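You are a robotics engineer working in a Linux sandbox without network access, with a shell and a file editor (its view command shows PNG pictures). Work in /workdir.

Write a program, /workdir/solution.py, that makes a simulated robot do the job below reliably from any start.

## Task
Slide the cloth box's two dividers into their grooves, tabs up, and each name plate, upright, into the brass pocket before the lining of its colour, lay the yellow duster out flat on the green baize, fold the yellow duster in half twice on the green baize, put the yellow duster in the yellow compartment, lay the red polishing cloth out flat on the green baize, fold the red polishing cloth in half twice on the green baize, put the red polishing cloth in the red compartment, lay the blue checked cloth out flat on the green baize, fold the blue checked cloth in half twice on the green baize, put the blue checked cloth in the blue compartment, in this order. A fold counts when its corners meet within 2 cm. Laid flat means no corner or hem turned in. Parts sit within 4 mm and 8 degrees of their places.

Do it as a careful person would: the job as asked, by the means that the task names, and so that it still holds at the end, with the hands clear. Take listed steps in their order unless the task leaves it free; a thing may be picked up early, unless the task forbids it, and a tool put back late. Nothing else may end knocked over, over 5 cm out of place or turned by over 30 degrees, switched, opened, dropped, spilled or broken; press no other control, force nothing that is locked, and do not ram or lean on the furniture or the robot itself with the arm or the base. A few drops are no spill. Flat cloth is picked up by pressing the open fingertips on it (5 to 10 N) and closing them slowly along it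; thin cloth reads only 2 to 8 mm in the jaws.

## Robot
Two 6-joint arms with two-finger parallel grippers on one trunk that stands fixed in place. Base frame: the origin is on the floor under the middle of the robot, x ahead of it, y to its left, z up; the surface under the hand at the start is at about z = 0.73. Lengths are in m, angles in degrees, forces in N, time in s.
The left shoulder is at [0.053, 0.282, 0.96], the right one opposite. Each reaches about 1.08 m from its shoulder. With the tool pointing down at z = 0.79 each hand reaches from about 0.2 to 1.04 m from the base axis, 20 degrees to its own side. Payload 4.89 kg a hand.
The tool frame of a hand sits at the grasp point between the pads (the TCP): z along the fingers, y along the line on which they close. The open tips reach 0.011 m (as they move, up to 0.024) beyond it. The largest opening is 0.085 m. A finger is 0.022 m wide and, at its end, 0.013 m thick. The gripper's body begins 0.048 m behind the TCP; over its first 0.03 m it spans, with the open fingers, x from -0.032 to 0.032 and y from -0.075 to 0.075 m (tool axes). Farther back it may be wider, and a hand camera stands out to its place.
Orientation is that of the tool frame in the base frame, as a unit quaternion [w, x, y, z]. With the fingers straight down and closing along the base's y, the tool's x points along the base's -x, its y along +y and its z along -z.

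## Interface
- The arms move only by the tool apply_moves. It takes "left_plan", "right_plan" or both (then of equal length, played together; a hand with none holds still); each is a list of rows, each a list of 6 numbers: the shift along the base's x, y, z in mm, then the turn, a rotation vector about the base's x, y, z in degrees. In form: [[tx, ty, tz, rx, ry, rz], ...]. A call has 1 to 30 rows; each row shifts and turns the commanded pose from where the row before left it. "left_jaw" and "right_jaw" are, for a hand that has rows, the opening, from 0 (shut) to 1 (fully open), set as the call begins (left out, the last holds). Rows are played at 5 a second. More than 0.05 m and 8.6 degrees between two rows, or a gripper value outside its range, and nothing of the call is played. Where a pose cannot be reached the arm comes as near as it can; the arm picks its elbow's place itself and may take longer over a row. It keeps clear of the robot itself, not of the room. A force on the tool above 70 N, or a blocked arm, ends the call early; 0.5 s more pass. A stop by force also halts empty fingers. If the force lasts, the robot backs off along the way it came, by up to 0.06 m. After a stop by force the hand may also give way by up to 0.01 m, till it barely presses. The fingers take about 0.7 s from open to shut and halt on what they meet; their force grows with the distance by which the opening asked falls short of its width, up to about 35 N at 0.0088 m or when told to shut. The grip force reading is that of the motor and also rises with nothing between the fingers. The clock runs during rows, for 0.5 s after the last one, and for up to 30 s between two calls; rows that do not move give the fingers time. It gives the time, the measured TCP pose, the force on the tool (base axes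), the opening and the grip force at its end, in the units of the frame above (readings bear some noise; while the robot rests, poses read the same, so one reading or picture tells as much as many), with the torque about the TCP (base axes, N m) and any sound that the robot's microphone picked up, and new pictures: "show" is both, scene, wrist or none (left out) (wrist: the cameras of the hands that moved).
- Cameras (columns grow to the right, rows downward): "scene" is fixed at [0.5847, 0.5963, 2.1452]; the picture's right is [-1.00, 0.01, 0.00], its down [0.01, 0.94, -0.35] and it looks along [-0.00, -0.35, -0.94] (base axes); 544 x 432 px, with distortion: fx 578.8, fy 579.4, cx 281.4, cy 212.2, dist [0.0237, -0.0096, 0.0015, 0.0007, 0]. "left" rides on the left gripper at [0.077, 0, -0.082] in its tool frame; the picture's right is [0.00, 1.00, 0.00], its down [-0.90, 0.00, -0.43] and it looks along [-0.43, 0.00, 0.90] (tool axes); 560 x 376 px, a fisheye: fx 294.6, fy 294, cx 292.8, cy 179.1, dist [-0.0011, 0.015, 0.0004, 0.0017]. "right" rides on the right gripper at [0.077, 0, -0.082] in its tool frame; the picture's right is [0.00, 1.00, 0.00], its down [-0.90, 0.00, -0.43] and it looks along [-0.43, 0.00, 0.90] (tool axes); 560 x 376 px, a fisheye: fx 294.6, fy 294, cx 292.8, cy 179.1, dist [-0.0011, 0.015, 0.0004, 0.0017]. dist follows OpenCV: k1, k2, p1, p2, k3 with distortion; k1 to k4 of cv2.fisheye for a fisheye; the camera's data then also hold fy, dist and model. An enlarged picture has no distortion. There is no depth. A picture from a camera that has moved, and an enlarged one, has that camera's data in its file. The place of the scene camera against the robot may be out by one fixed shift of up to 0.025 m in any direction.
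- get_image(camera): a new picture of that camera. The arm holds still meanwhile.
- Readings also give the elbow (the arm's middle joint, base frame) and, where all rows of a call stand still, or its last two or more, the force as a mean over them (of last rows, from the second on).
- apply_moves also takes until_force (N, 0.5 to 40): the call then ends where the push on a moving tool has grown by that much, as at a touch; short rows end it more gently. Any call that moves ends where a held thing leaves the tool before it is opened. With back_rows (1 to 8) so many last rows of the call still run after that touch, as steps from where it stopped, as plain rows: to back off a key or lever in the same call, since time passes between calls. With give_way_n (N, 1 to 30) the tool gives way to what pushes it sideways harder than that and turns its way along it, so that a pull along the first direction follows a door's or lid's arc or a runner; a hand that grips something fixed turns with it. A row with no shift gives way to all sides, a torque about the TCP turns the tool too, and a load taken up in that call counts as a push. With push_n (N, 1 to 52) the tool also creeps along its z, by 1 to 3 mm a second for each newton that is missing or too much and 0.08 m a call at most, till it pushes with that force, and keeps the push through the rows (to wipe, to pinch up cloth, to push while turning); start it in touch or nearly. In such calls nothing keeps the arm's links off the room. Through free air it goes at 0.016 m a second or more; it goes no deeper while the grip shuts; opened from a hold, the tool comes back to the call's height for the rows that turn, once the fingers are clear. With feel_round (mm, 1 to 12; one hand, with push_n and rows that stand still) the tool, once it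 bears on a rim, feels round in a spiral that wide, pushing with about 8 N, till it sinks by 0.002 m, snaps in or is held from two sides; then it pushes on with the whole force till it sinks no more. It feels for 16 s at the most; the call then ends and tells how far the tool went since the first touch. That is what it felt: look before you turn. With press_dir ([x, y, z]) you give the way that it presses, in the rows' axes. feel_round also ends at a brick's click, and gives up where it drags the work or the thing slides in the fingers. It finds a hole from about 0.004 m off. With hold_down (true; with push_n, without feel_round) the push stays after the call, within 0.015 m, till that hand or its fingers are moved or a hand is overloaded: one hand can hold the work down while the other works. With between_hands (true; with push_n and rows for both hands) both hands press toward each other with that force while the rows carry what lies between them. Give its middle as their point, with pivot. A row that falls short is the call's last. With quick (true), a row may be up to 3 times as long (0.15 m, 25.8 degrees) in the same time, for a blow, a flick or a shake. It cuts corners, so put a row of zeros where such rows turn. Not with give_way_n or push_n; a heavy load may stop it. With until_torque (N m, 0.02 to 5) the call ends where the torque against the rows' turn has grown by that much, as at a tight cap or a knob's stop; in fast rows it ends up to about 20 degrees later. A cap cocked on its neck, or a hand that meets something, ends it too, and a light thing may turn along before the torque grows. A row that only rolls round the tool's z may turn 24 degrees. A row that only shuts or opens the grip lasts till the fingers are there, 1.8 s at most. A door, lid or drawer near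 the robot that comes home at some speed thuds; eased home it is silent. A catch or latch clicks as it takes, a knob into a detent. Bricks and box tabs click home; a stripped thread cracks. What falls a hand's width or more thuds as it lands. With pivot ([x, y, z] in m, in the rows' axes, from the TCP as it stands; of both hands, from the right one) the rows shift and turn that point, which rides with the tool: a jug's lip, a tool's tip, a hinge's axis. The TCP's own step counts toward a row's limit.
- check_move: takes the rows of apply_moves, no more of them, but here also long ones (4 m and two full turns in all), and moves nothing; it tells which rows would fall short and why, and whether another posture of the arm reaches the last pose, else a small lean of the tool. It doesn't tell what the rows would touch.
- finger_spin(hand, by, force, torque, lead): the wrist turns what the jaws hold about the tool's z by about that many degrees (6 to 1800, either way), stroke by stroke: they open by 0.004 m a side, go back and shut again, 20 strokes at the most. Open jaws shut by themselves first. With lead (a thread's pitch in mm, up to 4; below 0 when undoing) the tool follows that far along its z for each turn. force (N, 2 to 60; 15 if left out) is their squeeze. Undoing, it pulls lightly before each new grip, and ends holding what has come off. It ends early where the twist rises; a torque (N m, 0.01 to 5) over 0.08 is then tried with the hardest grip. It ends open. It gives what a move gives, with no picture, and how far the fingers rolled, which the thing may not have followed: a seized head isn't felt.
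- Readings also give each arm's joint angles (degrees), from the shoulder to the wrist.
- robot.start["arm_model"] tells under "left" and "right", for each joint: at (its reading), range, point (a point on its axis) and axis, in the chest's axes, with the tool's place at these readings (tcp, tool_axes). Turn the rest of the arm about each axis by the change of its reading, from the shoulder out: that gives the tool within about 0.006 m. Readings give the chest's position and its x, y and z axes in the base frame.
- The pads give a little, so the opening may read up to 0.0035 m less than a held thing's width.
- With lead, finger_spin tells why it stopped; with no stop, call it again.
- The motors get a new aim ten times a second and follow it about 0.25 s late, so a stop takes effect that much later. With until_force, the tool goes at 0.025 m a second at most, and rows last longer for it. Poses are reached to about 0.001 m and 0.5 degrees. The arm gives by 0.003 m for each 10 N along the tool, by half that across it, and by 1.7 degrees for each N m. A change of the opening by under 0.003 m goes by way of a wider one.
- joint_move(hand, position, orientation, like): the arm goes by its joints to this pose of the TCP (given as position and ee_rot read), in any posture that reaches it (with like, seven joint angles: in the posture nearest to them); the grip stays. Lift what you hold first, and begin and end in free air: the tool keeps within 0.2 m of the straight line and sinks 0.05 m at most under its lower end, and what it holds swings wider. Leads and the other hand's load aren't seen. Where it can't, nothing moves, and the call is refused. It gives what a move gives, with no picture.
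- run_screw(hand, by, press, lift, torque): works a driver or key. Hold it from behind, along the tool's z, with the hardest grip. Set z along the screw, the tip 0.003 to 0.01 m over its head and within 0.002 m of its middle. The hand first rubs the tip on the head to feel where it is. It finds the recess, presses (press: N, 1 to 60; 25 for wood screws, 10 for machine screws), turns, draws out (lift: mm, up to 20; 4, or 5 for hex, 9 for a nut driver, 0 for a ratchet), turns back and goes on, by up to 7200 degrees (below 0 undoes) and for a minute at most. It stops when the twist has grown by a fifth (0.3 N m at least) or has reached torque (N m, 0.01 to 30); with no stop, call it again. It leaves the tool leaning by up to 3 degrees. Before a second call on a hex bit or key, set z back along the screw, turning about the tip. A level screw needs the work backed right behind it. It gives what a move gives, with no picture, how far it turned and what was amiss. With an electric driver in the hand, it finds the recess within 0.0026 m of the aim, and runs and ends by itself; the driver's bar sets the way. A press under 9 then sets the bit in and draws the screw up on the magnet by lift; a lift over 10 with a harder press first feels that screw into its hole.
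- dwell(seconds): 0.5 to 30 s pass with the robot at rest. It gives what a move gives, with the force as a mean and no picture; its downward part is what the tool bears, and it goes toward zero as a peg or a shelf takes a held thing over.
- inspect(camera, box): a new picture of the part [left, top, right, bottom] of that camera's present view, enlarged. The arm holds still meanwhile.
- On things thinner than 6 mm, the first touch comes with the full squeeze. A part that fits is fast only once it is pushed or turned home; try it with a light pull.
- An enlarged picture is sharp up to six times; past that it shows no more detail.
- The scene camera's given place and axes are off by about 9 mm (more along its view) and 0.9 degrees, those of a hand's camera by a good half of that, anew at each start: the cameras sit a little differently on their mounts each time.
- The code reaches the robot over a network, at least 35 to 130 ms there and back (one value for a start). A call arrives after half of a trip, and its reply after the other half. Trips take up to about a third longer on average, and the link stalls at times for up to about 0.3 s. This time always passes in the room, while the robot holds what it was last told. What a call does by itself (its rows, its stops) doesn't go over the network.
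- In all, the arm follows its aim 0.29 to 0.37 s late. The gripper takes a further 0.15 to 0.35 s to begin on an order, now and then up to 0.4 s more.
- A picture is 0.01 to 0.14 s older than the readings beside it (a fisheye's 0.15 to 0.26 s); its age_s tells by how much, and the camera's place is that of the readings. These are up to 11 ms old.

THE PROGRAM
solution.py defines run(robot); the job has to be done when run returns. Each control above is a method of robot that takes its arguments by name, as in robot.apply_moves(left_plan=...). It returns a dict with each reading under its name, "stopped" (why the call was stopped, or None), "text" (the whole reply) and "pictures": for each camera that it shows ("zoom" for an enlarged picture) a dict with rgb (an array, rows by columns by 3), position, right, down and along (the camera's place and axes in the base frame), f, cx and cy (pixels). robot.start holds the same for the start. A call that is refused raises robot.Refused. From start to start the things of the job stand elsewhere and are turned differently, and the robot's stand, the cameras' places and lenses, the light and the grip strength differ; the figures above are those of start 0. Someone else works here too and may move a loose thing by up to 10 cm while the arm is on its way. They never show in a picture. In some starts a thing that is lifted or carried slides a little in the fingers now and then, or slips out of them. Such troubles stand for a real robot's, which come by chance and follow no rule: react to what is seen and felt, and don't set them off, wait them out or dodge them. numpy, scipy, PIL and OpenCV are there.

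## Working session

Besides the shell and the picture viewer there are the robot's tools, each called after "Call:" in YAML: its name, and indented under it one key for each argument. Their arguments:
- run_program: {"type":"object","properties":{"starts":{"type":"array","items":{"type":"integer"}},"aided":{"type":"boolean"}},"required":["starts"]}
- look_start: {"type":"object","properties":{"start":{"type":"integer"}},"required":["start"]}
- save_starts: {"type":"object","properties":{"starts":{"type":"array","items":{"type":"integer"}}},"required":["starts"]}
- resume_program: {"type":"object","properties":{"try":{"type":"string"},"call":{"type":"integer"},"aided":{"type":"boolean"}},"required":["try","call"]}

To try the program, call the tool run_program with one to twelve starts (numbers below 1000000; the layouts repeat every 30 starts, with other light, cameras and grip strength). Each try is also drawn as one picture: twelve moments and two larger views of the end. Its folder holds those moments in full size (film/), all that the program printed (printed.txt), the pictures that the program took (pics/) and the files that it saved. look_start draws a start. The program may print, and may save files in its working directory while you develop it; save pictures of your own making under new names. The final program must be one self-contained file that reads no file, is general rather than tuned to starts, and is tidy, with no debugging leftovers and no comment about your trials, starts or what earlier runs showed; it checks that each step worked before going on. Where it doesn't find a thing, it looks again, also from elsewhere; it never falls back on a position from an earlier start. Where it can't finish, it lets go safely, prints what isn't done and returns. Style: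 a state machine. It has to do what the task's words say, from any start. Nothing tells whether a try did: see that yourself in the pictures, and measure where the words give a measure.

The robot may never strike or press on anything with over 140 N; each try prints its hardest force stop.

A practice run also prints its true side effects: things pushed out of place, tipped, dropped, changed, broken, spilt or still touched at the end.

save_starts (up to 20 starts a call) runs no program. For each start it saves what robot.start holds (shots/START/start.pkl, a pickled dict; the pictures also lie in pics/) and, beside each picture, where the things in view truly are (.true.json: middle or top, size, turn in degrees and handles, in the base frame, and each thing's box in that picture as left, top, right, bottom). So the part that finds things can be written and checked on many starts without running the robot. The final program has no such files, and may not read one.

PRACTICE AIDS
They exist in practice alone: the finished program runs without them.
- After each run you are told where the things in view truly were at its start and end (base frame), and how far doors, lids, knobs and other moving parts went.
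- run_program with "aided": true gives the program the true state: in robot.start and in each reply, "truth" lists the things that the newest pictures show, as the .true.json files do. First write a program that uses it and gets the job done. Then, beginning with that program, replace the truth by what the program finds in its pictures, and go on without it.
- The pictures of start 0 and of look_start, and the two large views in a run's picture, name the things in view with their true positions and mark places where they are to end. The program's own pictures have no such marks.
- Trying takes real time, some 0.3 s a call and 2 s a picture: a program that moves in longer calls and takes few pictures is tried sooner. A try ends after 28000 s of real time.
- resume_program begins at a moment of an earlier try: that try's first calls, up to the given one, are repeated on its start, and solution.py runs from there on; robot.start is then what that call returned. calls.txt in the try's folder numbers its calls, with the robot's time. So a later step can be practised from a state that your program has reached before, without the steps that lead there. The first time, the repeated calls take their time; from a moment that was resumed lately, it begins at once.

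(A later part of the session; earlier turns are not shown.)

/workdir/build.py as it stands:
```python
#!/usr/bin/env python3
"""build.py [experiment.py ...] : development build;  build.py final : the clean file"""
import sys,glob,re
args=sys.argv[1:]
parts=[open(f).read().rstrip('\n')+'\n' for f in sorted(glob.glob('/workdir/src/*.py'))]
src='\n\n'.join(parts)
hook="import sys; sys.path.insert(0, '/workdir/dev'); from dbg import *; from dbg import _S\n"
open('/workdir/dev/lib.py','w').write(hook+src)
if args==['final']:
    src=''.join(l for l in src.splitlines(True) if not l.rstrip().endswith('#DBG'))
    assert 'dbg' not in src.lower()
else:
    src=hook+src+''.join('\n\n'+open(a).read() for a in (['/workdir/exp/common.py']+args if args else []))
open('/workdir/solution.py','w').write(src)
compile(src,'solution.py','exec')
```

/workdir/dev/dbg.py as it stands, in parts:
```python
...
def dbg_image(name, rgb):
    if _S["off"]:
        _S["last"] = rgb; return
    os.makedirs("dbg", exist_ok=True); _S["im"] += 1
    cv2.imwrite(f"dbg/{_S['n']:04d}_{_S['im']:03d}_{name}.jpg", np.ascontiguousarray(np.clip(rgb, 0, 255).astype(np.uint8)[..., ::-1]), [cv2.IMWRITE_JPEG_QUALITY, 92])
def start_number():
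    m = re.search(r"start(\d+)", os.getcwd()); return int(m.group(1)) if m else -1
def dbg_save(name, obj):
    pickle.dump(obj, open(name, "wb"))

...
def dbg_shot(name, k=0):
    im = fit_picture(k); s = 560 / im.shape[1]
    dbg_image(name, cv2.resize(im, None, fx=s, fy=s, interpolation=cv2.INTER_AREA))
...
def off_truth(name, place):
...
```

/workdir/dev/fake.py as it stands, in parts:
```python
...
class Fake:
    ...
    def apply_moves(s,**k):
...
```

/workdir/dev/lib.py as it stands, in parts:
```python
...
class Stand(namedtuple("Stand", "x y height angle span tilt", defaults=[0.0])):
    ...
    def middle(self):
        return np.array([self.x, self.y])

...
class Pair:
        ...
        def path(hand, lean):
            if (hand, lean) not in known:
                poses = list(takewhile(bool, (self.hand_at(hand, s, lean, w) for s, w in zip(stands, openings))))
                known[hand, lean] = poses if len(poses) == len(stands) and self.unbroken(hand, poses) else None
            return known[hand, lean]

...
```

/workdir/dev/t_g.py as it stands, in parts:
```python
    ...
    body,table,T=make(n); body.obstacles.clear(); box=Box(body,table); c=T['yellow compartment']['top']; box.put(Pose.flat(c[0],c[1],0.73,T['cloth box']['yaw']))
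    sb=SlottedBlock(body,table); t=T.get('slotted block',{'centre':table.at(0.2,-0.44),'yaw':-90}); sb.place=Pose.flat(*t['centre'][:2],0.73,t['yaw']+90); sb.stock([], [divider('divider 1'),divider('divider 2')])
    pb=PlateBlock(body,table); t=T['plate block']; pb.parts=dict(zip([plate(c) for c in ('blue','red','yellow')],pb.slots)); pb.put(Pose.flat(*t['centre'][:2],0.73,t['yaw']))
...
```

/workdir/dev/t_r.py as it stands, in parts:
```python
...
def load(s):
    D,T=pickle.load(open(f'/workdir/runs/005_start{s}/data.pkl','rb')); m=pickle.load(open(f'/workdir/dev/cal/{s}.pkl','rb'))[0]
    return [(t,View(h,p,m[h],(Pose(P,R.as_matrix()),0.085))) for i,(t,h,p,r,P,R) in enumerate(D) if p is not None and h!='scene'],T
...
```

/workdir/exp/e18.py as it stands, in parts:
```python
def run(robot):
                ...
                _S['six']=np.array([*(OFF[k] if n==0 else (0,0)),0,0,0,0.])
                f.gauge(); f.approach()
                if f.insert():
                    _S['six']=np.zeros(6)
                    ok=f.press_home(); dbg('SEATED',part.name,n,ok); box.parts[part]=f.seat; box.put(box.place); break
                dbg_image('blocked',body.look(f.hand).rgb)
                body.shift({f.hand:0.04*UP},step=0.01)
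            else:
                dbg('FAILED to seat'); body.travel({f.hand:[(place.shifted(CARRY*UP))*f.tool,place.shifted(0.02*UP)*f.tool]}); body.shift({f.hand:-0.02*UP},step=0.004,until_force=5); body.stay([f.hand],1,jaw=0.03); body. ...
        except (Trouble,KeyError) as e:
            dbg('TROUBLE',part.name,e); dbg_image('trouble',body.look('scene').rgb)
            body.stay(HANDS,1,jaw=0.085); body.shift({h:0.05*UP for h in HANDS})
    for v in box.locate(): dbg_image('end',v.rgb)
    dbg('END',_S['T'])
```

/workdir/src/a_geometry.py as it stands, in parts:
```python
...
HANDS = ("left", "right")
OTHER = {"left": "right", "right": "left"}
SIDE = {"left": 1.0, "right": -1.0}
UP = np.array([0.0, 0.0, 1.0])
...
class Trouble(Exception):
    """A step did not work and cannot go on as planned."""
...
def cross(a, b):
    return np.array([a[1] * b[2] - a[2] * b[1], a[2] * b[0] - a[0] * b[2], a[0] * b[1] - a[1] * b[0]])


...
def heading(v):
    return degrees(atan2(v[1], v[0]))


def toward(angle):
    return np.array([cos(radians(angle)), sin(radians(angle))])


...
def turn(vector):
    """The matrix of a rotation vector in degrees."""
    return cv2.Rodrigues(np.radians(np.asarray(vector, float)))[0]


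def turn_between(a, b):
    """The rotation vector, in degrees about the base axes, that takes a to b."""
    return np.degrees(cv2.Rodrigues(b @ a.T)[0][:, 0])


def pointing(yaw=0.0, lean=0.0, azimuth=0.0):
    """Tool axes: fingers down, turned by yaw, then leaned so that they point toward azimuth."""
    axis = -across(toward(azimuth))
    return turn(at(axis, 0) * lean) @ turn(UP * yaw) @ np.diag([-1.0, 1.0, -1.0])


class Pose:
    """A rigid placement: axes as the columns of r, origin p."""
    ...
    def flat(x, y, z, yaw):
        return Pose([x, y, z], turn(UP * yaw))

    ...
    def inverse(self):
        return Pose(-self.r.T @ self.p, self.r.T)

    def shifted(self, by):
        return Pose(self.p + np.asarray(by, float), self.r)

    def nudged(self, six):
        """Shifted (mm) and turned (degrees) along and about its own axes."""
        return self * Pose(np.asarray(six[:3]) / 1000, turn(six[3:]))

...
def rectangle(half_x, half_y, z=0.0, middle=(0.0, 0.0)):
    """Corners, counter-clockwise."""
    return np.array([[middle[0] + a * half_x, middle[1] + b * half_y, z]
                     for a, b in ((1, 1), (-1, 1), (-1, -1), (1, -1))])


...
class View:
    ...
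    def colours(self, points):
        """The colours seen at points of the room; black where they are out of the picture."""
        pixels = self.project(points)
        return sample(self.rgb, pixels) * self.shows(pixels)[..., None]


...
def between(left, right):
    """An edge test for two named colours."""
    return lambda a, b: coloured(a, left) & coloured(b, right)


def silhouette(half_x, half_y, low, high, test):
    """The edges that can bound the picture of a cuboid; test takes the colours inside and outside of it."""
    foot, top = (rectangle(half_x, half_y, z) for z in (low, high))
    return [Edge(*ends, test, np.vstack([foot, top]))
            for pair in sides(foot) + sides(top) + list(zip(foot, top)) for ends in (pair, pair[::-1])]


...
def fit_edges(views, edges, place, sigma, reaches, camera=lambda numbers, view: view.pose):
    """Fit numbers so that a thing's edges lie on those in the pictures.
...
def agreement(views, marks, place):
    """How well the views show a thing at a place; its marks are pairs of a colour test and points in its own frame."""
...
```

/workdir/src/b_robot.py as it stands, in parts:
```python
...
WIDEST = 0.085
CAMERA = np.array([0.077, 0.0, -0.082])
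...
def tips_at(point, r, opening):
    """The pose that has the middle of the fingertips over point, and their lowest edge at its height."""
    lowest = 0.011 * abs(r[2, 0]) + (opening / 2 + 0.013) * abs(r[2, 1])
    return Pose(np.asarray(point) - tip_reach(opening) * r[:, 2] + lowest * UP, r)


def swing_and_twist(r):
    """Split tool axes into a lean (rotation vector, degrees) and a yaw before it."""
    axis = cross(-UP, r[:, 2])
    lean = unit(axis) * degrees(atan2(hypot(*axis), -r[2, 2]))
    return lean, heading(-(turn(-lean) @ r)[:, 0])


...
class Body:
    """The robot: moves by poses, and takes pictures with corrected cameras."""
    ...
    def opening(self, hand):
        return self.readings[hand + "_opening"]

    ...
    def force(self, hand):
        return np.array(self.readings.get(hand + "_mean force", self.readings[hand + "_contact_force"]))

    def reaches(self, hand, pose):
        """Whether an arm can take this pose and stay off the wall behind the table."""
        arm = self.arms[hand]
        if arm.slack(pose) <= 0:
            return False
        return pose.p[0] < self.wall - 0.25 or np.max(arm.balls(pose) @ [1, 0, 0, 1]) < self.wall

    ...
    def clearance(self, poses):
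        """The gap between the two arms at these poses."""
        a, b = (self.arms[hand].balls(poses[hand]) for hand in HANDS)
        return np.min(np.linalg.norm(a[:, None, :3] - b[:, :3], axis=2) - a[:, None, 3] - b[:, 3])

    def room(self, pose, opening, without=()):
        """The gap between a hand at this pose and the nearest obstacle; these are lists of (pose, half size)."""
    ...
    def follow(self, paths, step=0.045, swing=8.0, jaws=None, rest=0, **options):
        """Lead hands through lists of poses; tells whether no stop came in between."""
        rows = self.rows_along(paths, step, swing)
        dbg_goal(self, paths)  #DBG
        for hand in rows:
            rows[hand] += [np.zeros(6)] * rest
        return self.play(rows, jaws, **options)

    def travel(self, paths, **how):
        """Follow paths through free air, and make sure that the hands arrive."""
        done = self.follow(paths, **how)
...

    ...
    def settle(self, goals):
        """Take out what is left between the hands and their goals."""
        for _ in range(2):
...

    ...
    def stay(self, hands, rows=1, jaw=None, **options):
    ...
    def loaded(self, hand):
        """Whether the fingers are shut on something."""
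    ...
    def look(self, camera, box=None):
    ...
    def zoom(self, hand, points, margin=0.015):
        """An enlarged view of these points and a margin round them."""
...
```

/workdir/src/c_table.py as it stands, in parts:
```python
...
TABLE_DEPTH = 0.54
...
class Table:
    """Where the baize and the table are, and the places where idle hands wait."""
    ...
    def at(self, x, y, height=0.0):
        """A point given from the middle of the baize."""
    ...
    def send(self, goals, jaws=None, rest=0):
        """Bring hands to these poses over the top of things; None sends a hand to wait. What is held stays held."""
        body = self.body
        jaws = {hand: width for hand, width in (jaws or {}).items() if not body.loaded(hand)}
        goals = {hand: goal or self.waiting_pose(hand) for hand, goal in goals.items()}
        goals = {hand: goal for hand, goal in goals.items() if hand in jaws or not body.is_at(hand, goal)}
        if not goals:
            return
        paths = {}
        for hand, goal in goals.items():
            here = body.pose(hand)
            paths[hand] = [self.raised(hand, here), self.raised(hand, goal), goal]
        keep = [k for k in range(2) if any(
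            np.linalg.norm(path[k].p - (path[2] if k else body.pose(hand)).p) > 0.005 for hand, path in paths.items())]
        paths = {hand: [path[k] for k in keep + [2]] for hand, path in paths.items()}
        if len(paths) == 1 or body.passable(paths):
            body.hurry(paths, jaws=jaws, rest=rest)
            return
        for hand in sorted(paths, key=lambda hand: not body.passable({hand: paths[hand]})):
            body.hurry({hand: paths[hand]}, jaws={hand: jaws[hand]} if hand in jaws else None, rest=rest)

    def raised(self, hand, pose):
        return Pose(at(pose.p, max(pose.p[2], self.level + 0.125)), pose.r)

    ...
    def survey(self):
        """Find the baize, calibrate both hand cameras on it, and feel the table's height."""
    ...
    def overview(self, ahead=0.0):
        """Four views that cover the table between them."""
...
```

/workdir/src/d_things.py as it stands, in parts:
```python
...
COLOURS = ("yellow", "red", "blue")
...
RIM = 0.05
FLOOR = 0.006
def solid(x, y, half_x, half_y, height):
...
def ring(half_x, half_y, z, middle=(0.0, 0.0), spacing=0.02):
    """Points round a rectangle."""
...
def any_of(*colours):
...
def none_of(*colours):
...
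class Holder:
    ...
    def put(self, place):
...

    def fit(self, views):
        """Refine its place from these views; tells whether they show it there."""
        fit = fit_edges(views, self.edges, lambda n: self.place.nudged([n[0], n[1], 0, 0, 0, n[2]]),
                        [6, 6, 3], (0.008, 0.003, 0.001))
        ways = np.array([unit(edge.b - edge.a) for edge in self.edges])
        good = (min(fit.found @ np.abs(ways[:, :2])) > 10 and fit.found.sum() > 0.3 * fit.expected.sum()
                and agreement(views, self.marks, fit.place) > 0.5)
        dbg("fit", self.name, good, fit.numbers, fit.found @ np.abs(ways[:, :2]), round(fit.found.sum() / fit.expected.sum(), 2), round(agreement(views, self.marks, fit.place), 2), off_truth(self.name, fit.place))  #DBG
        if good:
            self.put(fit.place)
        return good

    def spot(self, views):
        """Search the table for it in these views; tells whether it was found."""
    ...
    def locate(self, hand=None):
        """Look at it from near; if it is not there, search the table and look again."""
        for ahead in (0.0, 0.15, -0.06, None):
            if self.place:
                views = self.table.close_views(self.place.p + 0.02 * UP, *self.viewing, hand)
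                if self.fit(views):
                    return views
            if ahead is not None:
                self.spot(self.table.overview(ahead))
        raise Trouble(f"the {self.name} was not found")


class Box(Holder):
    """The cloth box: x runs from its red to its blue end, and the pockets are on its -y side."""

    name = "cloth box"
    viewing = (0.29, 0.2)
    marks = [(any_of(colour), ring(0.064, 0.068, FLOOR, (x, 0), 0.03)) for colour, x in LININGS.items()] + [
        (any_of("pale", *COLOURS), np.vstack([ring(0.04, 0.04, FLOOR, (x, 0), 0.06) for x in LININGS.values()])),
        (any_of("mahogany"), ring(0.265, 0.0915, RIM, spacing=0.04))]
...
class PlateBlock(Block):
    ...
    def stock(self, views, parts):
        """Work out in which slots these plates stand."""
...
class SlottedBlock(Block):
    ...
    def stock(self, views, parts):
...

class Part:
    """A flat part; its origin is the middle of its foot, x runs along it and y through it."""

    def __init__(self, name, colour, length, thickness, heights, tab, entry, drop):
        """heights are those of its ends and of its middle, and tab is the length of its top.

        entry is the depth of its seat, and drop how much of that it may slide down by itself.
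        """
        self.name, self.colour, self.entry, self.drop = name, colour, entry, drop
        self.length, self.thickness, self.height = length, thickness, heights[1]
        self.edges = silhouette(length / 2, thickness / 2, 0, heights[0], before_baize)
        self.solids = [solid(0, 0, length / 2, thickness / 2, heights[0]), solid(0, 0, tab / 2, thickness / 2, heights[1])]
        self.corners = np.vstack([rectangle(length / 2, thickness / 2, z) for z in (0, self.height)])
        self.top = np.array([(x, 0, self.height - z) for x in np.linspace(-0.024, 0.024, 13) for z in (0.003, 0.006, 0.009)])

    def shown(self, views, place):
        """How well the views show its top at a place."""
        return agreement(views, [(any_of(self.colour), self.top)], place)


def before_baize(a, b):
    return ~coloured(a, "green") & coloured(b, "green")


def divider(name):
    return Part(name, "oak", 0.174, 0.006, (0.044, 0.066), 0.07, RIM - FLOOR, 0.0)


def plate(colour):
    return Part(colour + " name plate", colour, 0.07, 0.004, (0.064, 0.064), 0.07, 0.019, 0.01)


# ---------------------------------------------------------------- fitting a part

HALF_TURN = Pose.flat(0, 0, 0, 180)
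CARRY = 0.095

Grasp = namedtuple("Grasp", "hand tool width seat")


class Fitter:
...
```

```bash
cd /workdir && cp -r src /tmp/src_024 && python3 - <<'EOF'
import re
p='src/d_things.py'; s=open(p).read()
s=s.replace('''round(fit.found.sum() / fit.expected.sum(), 2), round(agreement''','''round(fit.found.sum() / max(fit.expected.sum(), 1), 2), round(agreement''')
s=s.replace('''        raise Trouble(f"the {self.name} was not found")

''','''        raise Trouble(f"the {self.name} was not found")

    def confirm(self, hand):
        """Refine its place from where a hand stands, or else locate it anew; tells whether the hand stayed."""
        if self.fit([self.body.look(hand)]):
            return True
        self.locate(hand)
        return False

''',1)
a=s.index('class Part:'); 
s=s[:a]+'''class Part:
    """A flat part; its origin is the middle of its foot, x runs along it and y through it."""

    def __init__(self, name, colour, length, thickness, heights, entry, drop):
        """heights are those of its ends and of its middle.

        entry is the depth of its seat, and drop how much of that it may slide down by itself.
        """
        self.name, self.colour, self.entry, self.drop = name, colour, entry, drop
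        self.length, self.thickness, self.height = length, thickness, heights[1]
        self.edges = silhouette(length / 2, thickness / 2 - 0.0006, 0, heights[0], between(colour, "green"))
        self.solids = [solid(0, 0, length / 2, thickness / 2, heights[0]), solid(0, 0, 0.035, thickness / 2, heights[1])]
        self.corners = np.vstack([rectangle(length / 2, thickness / 2, z) for z in (0, self.height)])
        self.top = np.array([(x, 0, self.height - z) for x in np.linspace(-0.024, 0.024, 13) for z in (0.003, 0.006, 0.009)])
        inner, outer = (ring(length / 2 + more, heights[0] / 2 + more, 0, (0, heights[0] / 2), 0.008)[:, [0, 2, 1]]
                        for more in (-0.004, 0.004))
        self.marks = [(any_of(colour), inner), (none_of(colour), outer[outer[:, 2] < heights[0]])]

    def shown(self, views, place):
        """How well the views show its top at a place."""
        return agreement(views, [(any_of(self.colour), self.top)], place)


def divider(name):
    return Part(name, "oak", 0.174, 0.006, (0.044, 0.066), RIM - FLOOR, 0.0)


def plate(colour):
    return Part(colour + " name plate", colour, 0.07, 0.004, (0.064, 0.064), 0.019, 0.01)


# ---------------------------------------------------------------- fitting a part

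HALF_TURN = Pose.flat(0, 0, 0, 180)
CARRY = 0.1
SHOW = 0.05

Grasp = namedtuple("Grasp", "hand tool width seat")


class Fitter:
    """Takes one part from where it stands, and slides it into its seat in the box."""

    def __init__(self, body, table, box, part):
        self.body, self.table, self.box, self.part = body, table, box, part
        self.grasp = None
        self.tool = None
        self.gauged = False

    @property
    def hand(self):
        return self.grasp.hand

    def holds(self):
        """Ways to hold the part by its top, as (cost, the tool's pose in the part's frame, width), the best first."""
        part, found = self.part, []
        for yaw, lean, depth in product((0, 180, 90, -90), range(-48, 49, 6), (0.032, 0.028, 0.018)):
            width = part.length if yaw % 180 else part.thickness
            r = pointing(yaw, lean, yaw)
            if width < WIDEST - 0.01:
                tips = at(r[:2, 2] * depth * 0.4, part.height - depth)
                found.append((abs(lean) + 40 * bool(yaw % 180) - 500 * depth, tips_at(tips, r, width), width))
        return sorted(found, key=lambda entry: entry[0])

    def gape(self, width):
        return min(width + 0.018, WIDEST)

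    def has_room(self, pose, width):
        return min(self.body.room(pose, opening, [self.part.name]) for opening in (width, self.gape(width))) > 0.0025

    def fits_at(self, hand, place, tool, width):
        """Whether a hand can hold the part at a place and over it, and open there."""
        pose = place * tool
        return all(self.body.reaches(hand, pose.shifted(lift * UP)) for lift in (0, CARRY)) and self.has_room(pose, width)

    def choose(self, place, seats):
        """The least awkward grasp that serves both where the part stands and in one of these seats."""
        options = []
        for hand, seat in product(HANDS, [seat * flip for seat in seats for flip in (Pose([0, 0, 0]), HALF_TURN)]):
            arm, places = self.body.arms[hand], ((self.box.place * seat).shifted(self.part.drop * UP), place)
            for cost, tool, width in self.holds():
                if len(options) and cost > min(options)[0]:
                    break
                if all(self.fits_at(hand, where, tool, width) for where in places) and self.showing(hand, tool):
                    for pose in (where * tool for where in places):
                        cost += abs(arm.yaw(pose) - arm.heading(pose)) / 15 + 2 * hypot(*pose.p - arm.base)
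                    options.append((cost, len(options), Grasp(hand, tool, width, seat)))
        if not options:
            raise Trouble(f"no hand can take the {self.part.name} to its place")
        dbg("grasp", min(options)[0], min(options)[2].hand, min(options)[2].width, swing_and_twist((place * min(options)[2].tool).r), min(options)[2].tool.p)  #DBG
        return min(options)[2]

    def showing(self, hand, tool):
        """Poses of both hands in which one holds the part low over the baize, and the other sees its face."""
        other, side = OTHER[hand], SIDE[OTHER[hand]]
        twist = swing_and_twist(tool.r)[1]
        facing = side * np.sign(tool.r[:2, 2] @ toward(twist) + 1e-3)
        yaws = (0, 25, -25) if abs(tool.r[1, 1]) > 0.5 else (55 * facing, 40 * facing, -55 * facing)
        for yaw, aside in product(yaws, (0.05, -0.02, -0.09)):
            place = Pose.flat(*self.table.at(-0.02, aside * side, SHOW), yaw - twist)
            r = pointing(0, 25, -90 * side)
            eye = place([0, 0, 0.03]) + [-0.06, 0.23 * side, 0.18]
            poses = {hand: place * tool, other: Pose(eye - r @ CAMERA, r)}
            if all(self.body.reaches(*entry) for entry in poses.items()) and self.body.clearance(poses) > 0.015:
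                return poses
        return None

    def is_held(self):
        return bool(self.grasp) and self.body.loaded(self.hand) and abs(self.body.opening(self.hand) - self.grasp.width) < 0.004

    def close_on(self, pose):
        """Lower the open fingers to a pose round the part, and shut them."""
        if not self.body.follow({self.hand: [pose]}, step=0.005, until_force=5):
            raise Trouble(f"the hand met something on its way down to the {self.part.name}")
        self.body.stay([self.hand], 1, jaw=0)
        self.tool, self.gauged = self.grasp.tool, False
        if not self.is_held():
            raise Trouble(f"the {self.part.name} was not caught")

    def take(self, holder, seats):
        """Lift the part out of a holder, with a grasp that suits one of these seats."""
        body, slot = self.body, holder.parts[self.part]
        self.grasp = hand, tool, width, _ = self.choose(holder.place * slot, seats)
        before = holder.place * slot * tool
        hover = {OTHER[hand]: None, hand: before.shifted(CARRY * UP)}
        self.table.send(hover, jaws={hand: self.gape(width)}, rest=2)
        stayed = holder.confirm(hand)
        dbg_shot("over")  #DBG
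        pose = holder.place * slot * tool
        if np.linalg.norm(pose.p - before.p) > 0.012:
            raise Trouble(f"the {holder.name} has been moved")
        if not stayed:
            self.table.send(hover, jaws={hand: self.gape(width)})
        body.travel({hand: [pose.shifted(0.045 * UP)]}, step=0.03, rest=1)
        self.close_on(pose)
        holder.give(self.part)
        body.shift({hand: 0.03 * UP}, step=0.008)
        body.travel({hand: [pose.shifted(CARRY * UP)]}, step=0.03)

    def slipped(self, view, held):
        """The tool's pose, shifted and turned between its pads, with which the view shows the part best."""
        shifts = np.array(list(product(np.arange(-0.01, 0.011, 0.002), [0], np.arange(-0.02, 0.033, 0.002))))
        options = []
        for angle in range(-30, 31, 2):
            place = held.nudged([0, 0, 0, 0, angle, 0]) * self.grasp.tool.inverse()
            score = sum(test(view.colours(place(points) + shifts[:, None] @ held.r.T)).mean(axis=1)
                        for test, points in self.part.marks) - np.abs(shifts).sum(axis=1) - abs(angle) / 1000
            options.append((score.max(), angle, shifts[np.argmax(score)]))
        _, angle, shift = max(options, key=lambda option: option[0])
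        return held.nudged([*shift * 1000, 0, angle, 0])

    def gauge(self):
        """Show the part to the other hand's camera, to learn how it sits in the fingers."""
        body, hand, other = self.body, self.hand, OTHER[self.hand]
        poses, inside = self.showing(hand, self.grasp.tool), self.grasp.tool.inverse()
        self.table.send({other: None})
        body.travel({hand: [self.table.raised(hand, body.pose(hand), 0.18), poses[hand].shifted((CARRY - SHOW + 0.02) * UP), poses[hand]]}, step=0.04)
        self.table.send({other: poses[other]}, jaws={other: WIDEST}, rest=2)
        held = body.pose(hand)
        view = body.zoom(other, (held * inside)(self.part.corners), 0.035)
        rough = self.slipped(view, held)
        fit = fit_edges([view], self.part.edges, lambda n: rough.nudged([n[0], 0, n[1], 0, n[2], 0]) * inside,
                        [5, 5, 5], (0.005, 0.0015))
        dbg("gauge", (held.inverse() * rough).p, (held.inverse() * fit.place * self.grasp.tool).p, turn_between(held.r, (fit.place * self.grasp.tool).r), fit.found[fit.expected > 0], fit.expected[fit.expected > 0], off_truth(self.part.name, fit.place))  #DBG
        dbg_shot("gauge")  #DBG
        if fit.found.sum() < 0.3 * fit.expected.sum():
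            raise Trouble(f"the {self.part.name} was not made out in the hand")
        self.tool, self.gauged = fit.place.inverse() * held, True

    def sits_well(self):
        """Whether the part is still about where it was grasped."""
        now, first = self.tool, self.grasp.tool
        return np.linalg.norm(now.p - first.p) < 0.008 and np.linalg.norm(turn_between(now.r, first.r)) < 4

    def stand_on_baize(self):
        """Lower the part upright until its foot is on the baize, and loosen the fingers; gives its place."""
        body, hand = self.body, self.hand
        shown = self.showing(hand, self.grasp.tool)[hand] * self.grasp.tool.inverse()
        place = shown.shifted(-SHOW * UP)
        self.table.send({OTHER[hand]: None})
        body.travel({hand: [shown * self.tool]}, step=0.03)
        body.follow({hand: [(place * self.tool).shifted(-0.004 * UP)]}, step=0.004, until_force=3)
        body.stay([hand], 1, jaw=self.grasp.width + 0.004)
        return place

    def regrip(self):
        self.close_on(self.stand_on_baize() * self.grasp.tool)
        self.body.shift({self.hand: SHOW * UP}, step=0.02)

    def over_seat(self, lift):
        return (self.box.place * self.grasp.seat).shifted(lift * UP).nudged(_S.get("six", np.zeros(6)))  #DBG
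        return (self.box.place * self.grasp.seat).shifted(lift * UP)

    def lift(self):
        """How high the part's foot is over its seat."""
        return (self.body.pose(self.hand) * self.tool.inverse()).p[2] - self.over_seat(0).p[2]

    def approach(self):
        """Carry the part over its seat, and make sure that the box is still there."""
        body, hand = self.body, self.hand
        self.table.send({OTHER[hand]: None})
        hover = self.over_seat(CARRY) * self.tool
        body.travel({hand: [Pose(at(body.pose(hand).p, hover.p[2]), body.pose(hand).r), hover]}, step=0.04, rest=2)
        if not self.box.confirm(hand):
            self.table.send({hand: self.over_seat(CARRY) * self.tool})
        dbg_shot("hover")  #DBG

    def lower_to(self, place, force=5.0):
        """Bring the part down to a place; tells whether it met nothing on the way."""
        return self.body.follow({self.hand: [place * self.tool]}, step=0.005, until_force=force)

    def hook_in(self):
        """Put one end of a divider in first, feel for the wall with it, and level it there; tells whether that worked."""
        body, hand, part = self.body, self.hand, self.part
        end = [part.length / 2, 0, 0.005]

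        def tilted(lift, gap, pitch):
            return self.over_seat(part.entry + lift) * Pose([end[0] - gap, 0, 0], turn([0, pitch, 0])) * Pose(np.negative(end))

        body.travel({hand: [tilted(0.04, 0.004, 5) * self.tool]}, step=0.02, rest=1)
        if not self.lower_to(tilted(0, 0.004, 5), 3):
            return False
        body.stay([hand], 2)
        spy("hooked", hand)  #DBG
        if body.shift({hand: 0.01 * self.over_seat(0).r[:, 0]}, step=0.0006, until_force=2.5):
            return False
        body.stay([hand], 2)
        touch = self.over_seat(0).inverse()((body.pose(hand) * self.tool.inverse())(end))
        dbg("wall", touch - end, body.force(hand))  #DBG
        self.tool = self.tool.shifted([touch[0] - end[0] - 0.0003, 0, 0])
        return body.follow({hand: [tilted(0, 0, 0) * self.tool]}, swing=1.0, until_force=6)

    def insert(self):
        """Lower the part into its seat; tells whether it went in."""
        body, hand, part = self.body, self.hand, self.part
        lowest = next((lift for lift in np.arange(-0.003, part.drop, 0.001)
                       if self.has_room(self.over_seat(lift) * self.tool, self.grasp.width)), part.drop)
        if part.drop == 0:
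            if self.hook_in():
                self.lower_to(self.over_seat(lowest), 8)
        else:
            body.travel({hand: [self.over_seat(part.entry + 0.04) * self.tool]}, step=0.02, rest=1)
            if self.lower_to(self.over_seat(part.entry + 0.004)):
                body.settle({hand: self.over_seat(part.entry + 0.004) * self.tool})
                self.lower_to(self.over_seat(lowest))
            dbg("lowered", part.name, lowest, self.lift())  #DBG
            if self.gauged and part.entry - 0.006 < self.lift() < part.entry + 0.004:
                body.stay([hand], 2, push_n=8, feel_round=4, press_dir=[0, 0, -1])
        dbg("inserted", part.name, lowest, self.lift(), (body.pose(hand) * self.tool.inverse()).p - self.over_seat(0).p)  #DBG
        return self.is_held() and self.lift() < 0.013

    def press_home(self):
        """Let go of the part, and press on its top; gives how much too high that is."""
        body, hand = self.body, self.hand
        body.stay([hand], 1, jaw=self.gape(self.grasp.width))
        top = tips_at(self.over_seat(0)([0, 0, self.part.height]), body.pose(hand).r, 0)
        top = top.shifted(at(top.r[:, 0], 0) * np.clip(top.r[2, 0] * 0.04, -0.008, 0.008))
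        body.shift({hand: 0.05 * UP}, step=0.025)
        body.travel({hand: [top.shifted(0.03 * UP)]}, jaws={hand: 0}, rest=2)
        body.shift({hand: -0.036 * UP}, step=0.004, until_force=6)
        height = body.pose(hand).p[2] - top.p[2]
        dbg("pressed", self.part.name, height, body.force(hand))  #DBG
        body.shift({hand: 0.04 * UP})
        return height
'''
s=s.replace('''    def fit(self, views):
        """Refine its place''','''    def give(self, part):
        del self.parts[part]
        del self.body.obstacles[part.name]

    def fit(self, views):
        """Refine its place''',1)
open(p,'w').write(s)
p='src/c_table.py'; s=open(p).read()
s=s.replace('''    def raised(self, hand, pose):
        return Pose(at(pose.p, max(pose.p[2], self.level + 0.125)), pose.r)''','''    def raised(self, pose, height=0.125):
        return Pose(at(pose.p, max(pose.p[2], self.level + height)), pose.r)''').replace('self.raised(hand, ','self.raised(')
open(p,'w').write(s)
p='src/d_things.py'; s=open(p).read(); s=s.replace('raised(hand, body','raised(body'); open(p,'w').write(s)
EOF
cat > exp/common.py <<'EOF'
import pickle, os
def setup(robot):
    if 'arm_model' not in robot.start or 'left_position' not in robot.start:
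        st=pickle.load(open(f'/workdir/shots/{start_number()}/start.pkl','rb'))
        r=robot.apply_moves(left_plan=[[0]*6])
        r['arm_model']=st['arm_model']; r['chest position']=st['chest position']; robot.start=r
    body=Body(robot); table=Table(body)
    f=f'/workdir/dev/cal/s{start_number()}.pkl'
    if os.path.exists(f):
        m,g,table.middle,table.level,table.near=pickle.load(open(f,'rb')); body.mounts.update(m); body.gains.update(g); body.wall=table.near+TABLE_DEPTH-0.01
    else:
        table.survey(); dbg_save(f,(body.mounts,body.gains,table.middle,table.level,table.near))
    return body,table
EOF
cat > exp/e19.py <<'EOF'
def run(robot):
    body,table=setup(robot); S=start_number()
    box,sb,pb=Box(body,table),SlottedBlock(body,table),PlateBlock(body,table)
    views=table.overview()
    for th in (box,sb,pb): th.spot(views)
    box.locate()
    D=[divider('divider 1'),divider('divider 2')]; P=[plate(c) for c in COLOURS]
    for k,part in enumerate(D+P):
        b,left=(sb,D[k:]) if k<2 else (pb,P[k-2:])
        try:
            b.stock(b.locate(),left); dbg_shot('block')
            f=Fitter(body,table,box,part)
            f.take(b,[box.grooves[k]] if k<2 else [box.pockets[part.colour]])
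            for n in range(3):
                if n or f.grasp.width>0.01:
                    f.gauge()
                    if not f.sits_well(): f.regrip(); f.gauge()
                f.approach()
                if f.insert():
                    h=f.press_home(); dbg('SEATED',part.name,n,h); box.parts[part]=f.grasp.seat; box.put(box.place); break
                dbg_image('blocked',body.look(f.hand).rgb)
                body.shift({f.hand:0.04*UP},step=0.01)
            else:
                dbg('FAILED to seat'); f.gauge(); f.stand_on_baize(); body.stay([f.hand],1,jaw=0.085); body.shift({f.hand:0.08*UP})
        except (Trouble,KeyError) as e:
            dbg('TROUBLE',part.name,e); dbg_image('trouble',body.look('scene').rgb)
            body.stay(HANDS,1,jaw=0.085); body.shift({h:0.05*UP for h in HANDS})
    for v in box.locate(): dbg_image('end',v.rgb)
    dbg('END',_S['T'])
EOF
python3 build.py exp/e19.py && python3 dev/t_g.py 2>&1 | tail -32
```

```text
0 ['rF 18 d29', 'rF  0 d32', 'rF  0 d28', 'rF  6 d27', 'rF  0 d28'] 2.0
1 ['rF  0 d32', 'rF  0 d32', 'rF  0 d28', 'rF  0 d28', 'rF  0 d28'] 2.5
2 ['rF  0 d32', 'rF  0 d32', 'rF  0 d28', 'rF  0 d28', 'rF  0 d28'] 3.1
3 ['lF  0 d32', 'lF  0 d32', 'rF  0 d28', 'lF  0 d28', 'lF  0 d28'] 1.2
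4 ['rF  6 d31', 'rF  0 d32', 'lF  0 d28', 'lF  0 d28', 'lF  0 d28'] 1.5
5 ['rF  0 d32', 'rF  0 d32', 'lF  0 d28', 'lF  0 d28', 'lF  0 d28'] 2.0
6 ['rF  0 d32', 'rF  0 d32', 'rF  0 d28', 'rF  0 d28', 'rF  0 d28'] 2.6
7 ['rF  0 d32', 'rF 18 d29', 'lE 24 d24', 'rE 24 d24', 'rE 30 d27'] 1.4
8 ['rF  0 d32', 'rF  0 d32', 'lF  0 d28', 'lF  0 d28', 'lF  0 d28'] 2.0
9 ['rF  6 d31', 'rF  0 d32', 'rF  0 d28', 'rF  0 d28', 'rF  0 d28'] 2.0
10 ['rF  6 d31', 'rF  0 d32', 'lF  0 d28', 'lF  0 d28', 'lF  0 d28'] 1.3
11 ['rF  0 d32', 'rF  0 d32', 'rF  0 d28', 'rF  0 d28', 'rF  0 d28'] 2.0
12 ['rF  0 d32', 'rF  0 d32', 'rF  0 d28', 'rF  0 d28', 'rF  0 d28'] 2.9
13 ['rF 12 d30', 'rF  0 d32', 'rF  0 d28', 'rF  0 d28', 'rF  0 d28'] 2.7
14 ['rF  0 d32', 'rF  0 d32', 'rF  0 d28', 'rF  0 d28', 'rF  0 d28'] 2.4
15 ['rF  0 d32', 'rF  0 d32', 'rF  0 d28', 'rF  0 d28', 'rF  0 d28'] 2.4
16 ['rF  0 d32', 'rF  6 d31', 'lE 18 d25', 'rE 18 d25', 'rE 18 d25'] 1.5
17 ['rF  6 d31', 'rF  0 d32', 'rF  0 d28', 'rF  0 d28', 'rF  0 d28'] 2.3
18 ['rF 12 d30', 'rF  0 d32', 'rF  0 d28', 'rF  0 d28', 'rF  0 d28'] 2.0
19 ['rF 18 d29', 'rF  6 d31', 'rF  0 d28', 'rF  6 d27', 'rF  0 d28'] 2.5
20 ['rF 12 d30', 'rF  0 d32', 'rF  0 d28', 'rF  0 d28', 'rF  0 d28'] 2.9
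21 ['rF 18 d29', 'rF  0 d32', 'rF  0 d28', 'lF 12 d26', 'rF  0 d28'] 2.2
22 ['rF  0 d32', 'rF  0 d32', 'rF  0 d28', 'rF  0 d28', 'rF  0 d28'] 2.5
23 ['rF  0 d32', 'rF  0 d32', 'rF  0 d28', 'rF  0 d28', 'rF  0 d28'] 2.7
24 ['rF  0 d32', 'rF  0 d32', 'rF  0 d28', 'rF  0 d28', 'rF  0 d28'] 2.5
25 ['rF  0 d32', 'rF  0 d32', 'lF  0 d28', 'rF  0 d28', 'rF  0 d28'] 2.4
26 ['rF  0 d32', 'rF  0 d32', 'rF  0 d28', 'rF  0 d28', 'rF  0 d28'] 1.9
27 ['rF 12 d30', 'rF  0 d32', 'rF  0 d28', 'rF  0 d28', 'rF  0 d28'] 2.3
28 ['rF  0 d32', 'rF  0 d32', 'rF  0 d28', 'rF  0 d28', 'rF  0 d28'] 3.4
29 ['rF  0 d32', 'rF  0 d32', 'rF  0 d28', 'rF  0 d28', 'rF  0 d28'] 2.6
```

```bash
cd /workdir && python3 - <<'EOF'
p='src/d_things.py'; s=open(p).read()
a=s.index('    def hook_in(self):'); b=s.index('    def insert(self):')
s=s[:a]+'''    def hook_in(self):
        """Put a divider's near end in first, feel for the wall with it, and level it there; tells whether that worked."""
        body, hand, part = self.body, self.hand, self.part
        way = np.array([-np.sign(self.over_seat(0).r[0, 0]), 0, 0])
        end = way * part.length / 2 + 0.005 * UP

        def tilted(lift, gap, pitch):
            return self.over_seat(part.entry + lift) * Pose(way * (part.length / 2 - gap), turn(cross(UP, way) * pitch)) * Pose(-end)

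        body.travel({hand: [tilted(0.04, 0.004, 5) * self.tool]}, step=0.02, rest=1)
        if not self.lower_to(tilted(0, 0.004, 5), 3):
            return False
        body.stay([hand], 2)
        if body.shift({hand: 0.01 * self.over_seat(0).r @ way}, step=0.0006, until_force=2.5):
            return False
        body.stay([hand], 2)
        touch = self.over_seat(0).inverse()((body.pose(hand) * self.tool.inverse())(end))
        dbg("wall", (touch - end) @ way, touch[1:], body.force(hand))  #DBG
        self.tool = self.tool.shifted(way * ((touch - end) @ way - 0.0003))
        return body.follow({hand: [tilted(0, 0, 0) * self.tool]}, swing=1.0, until_force=6)

'''+s[b:]
open(p,'w').write(s)
EOF
python3 build.py exp/e19.py
```

```text
(no output)
```

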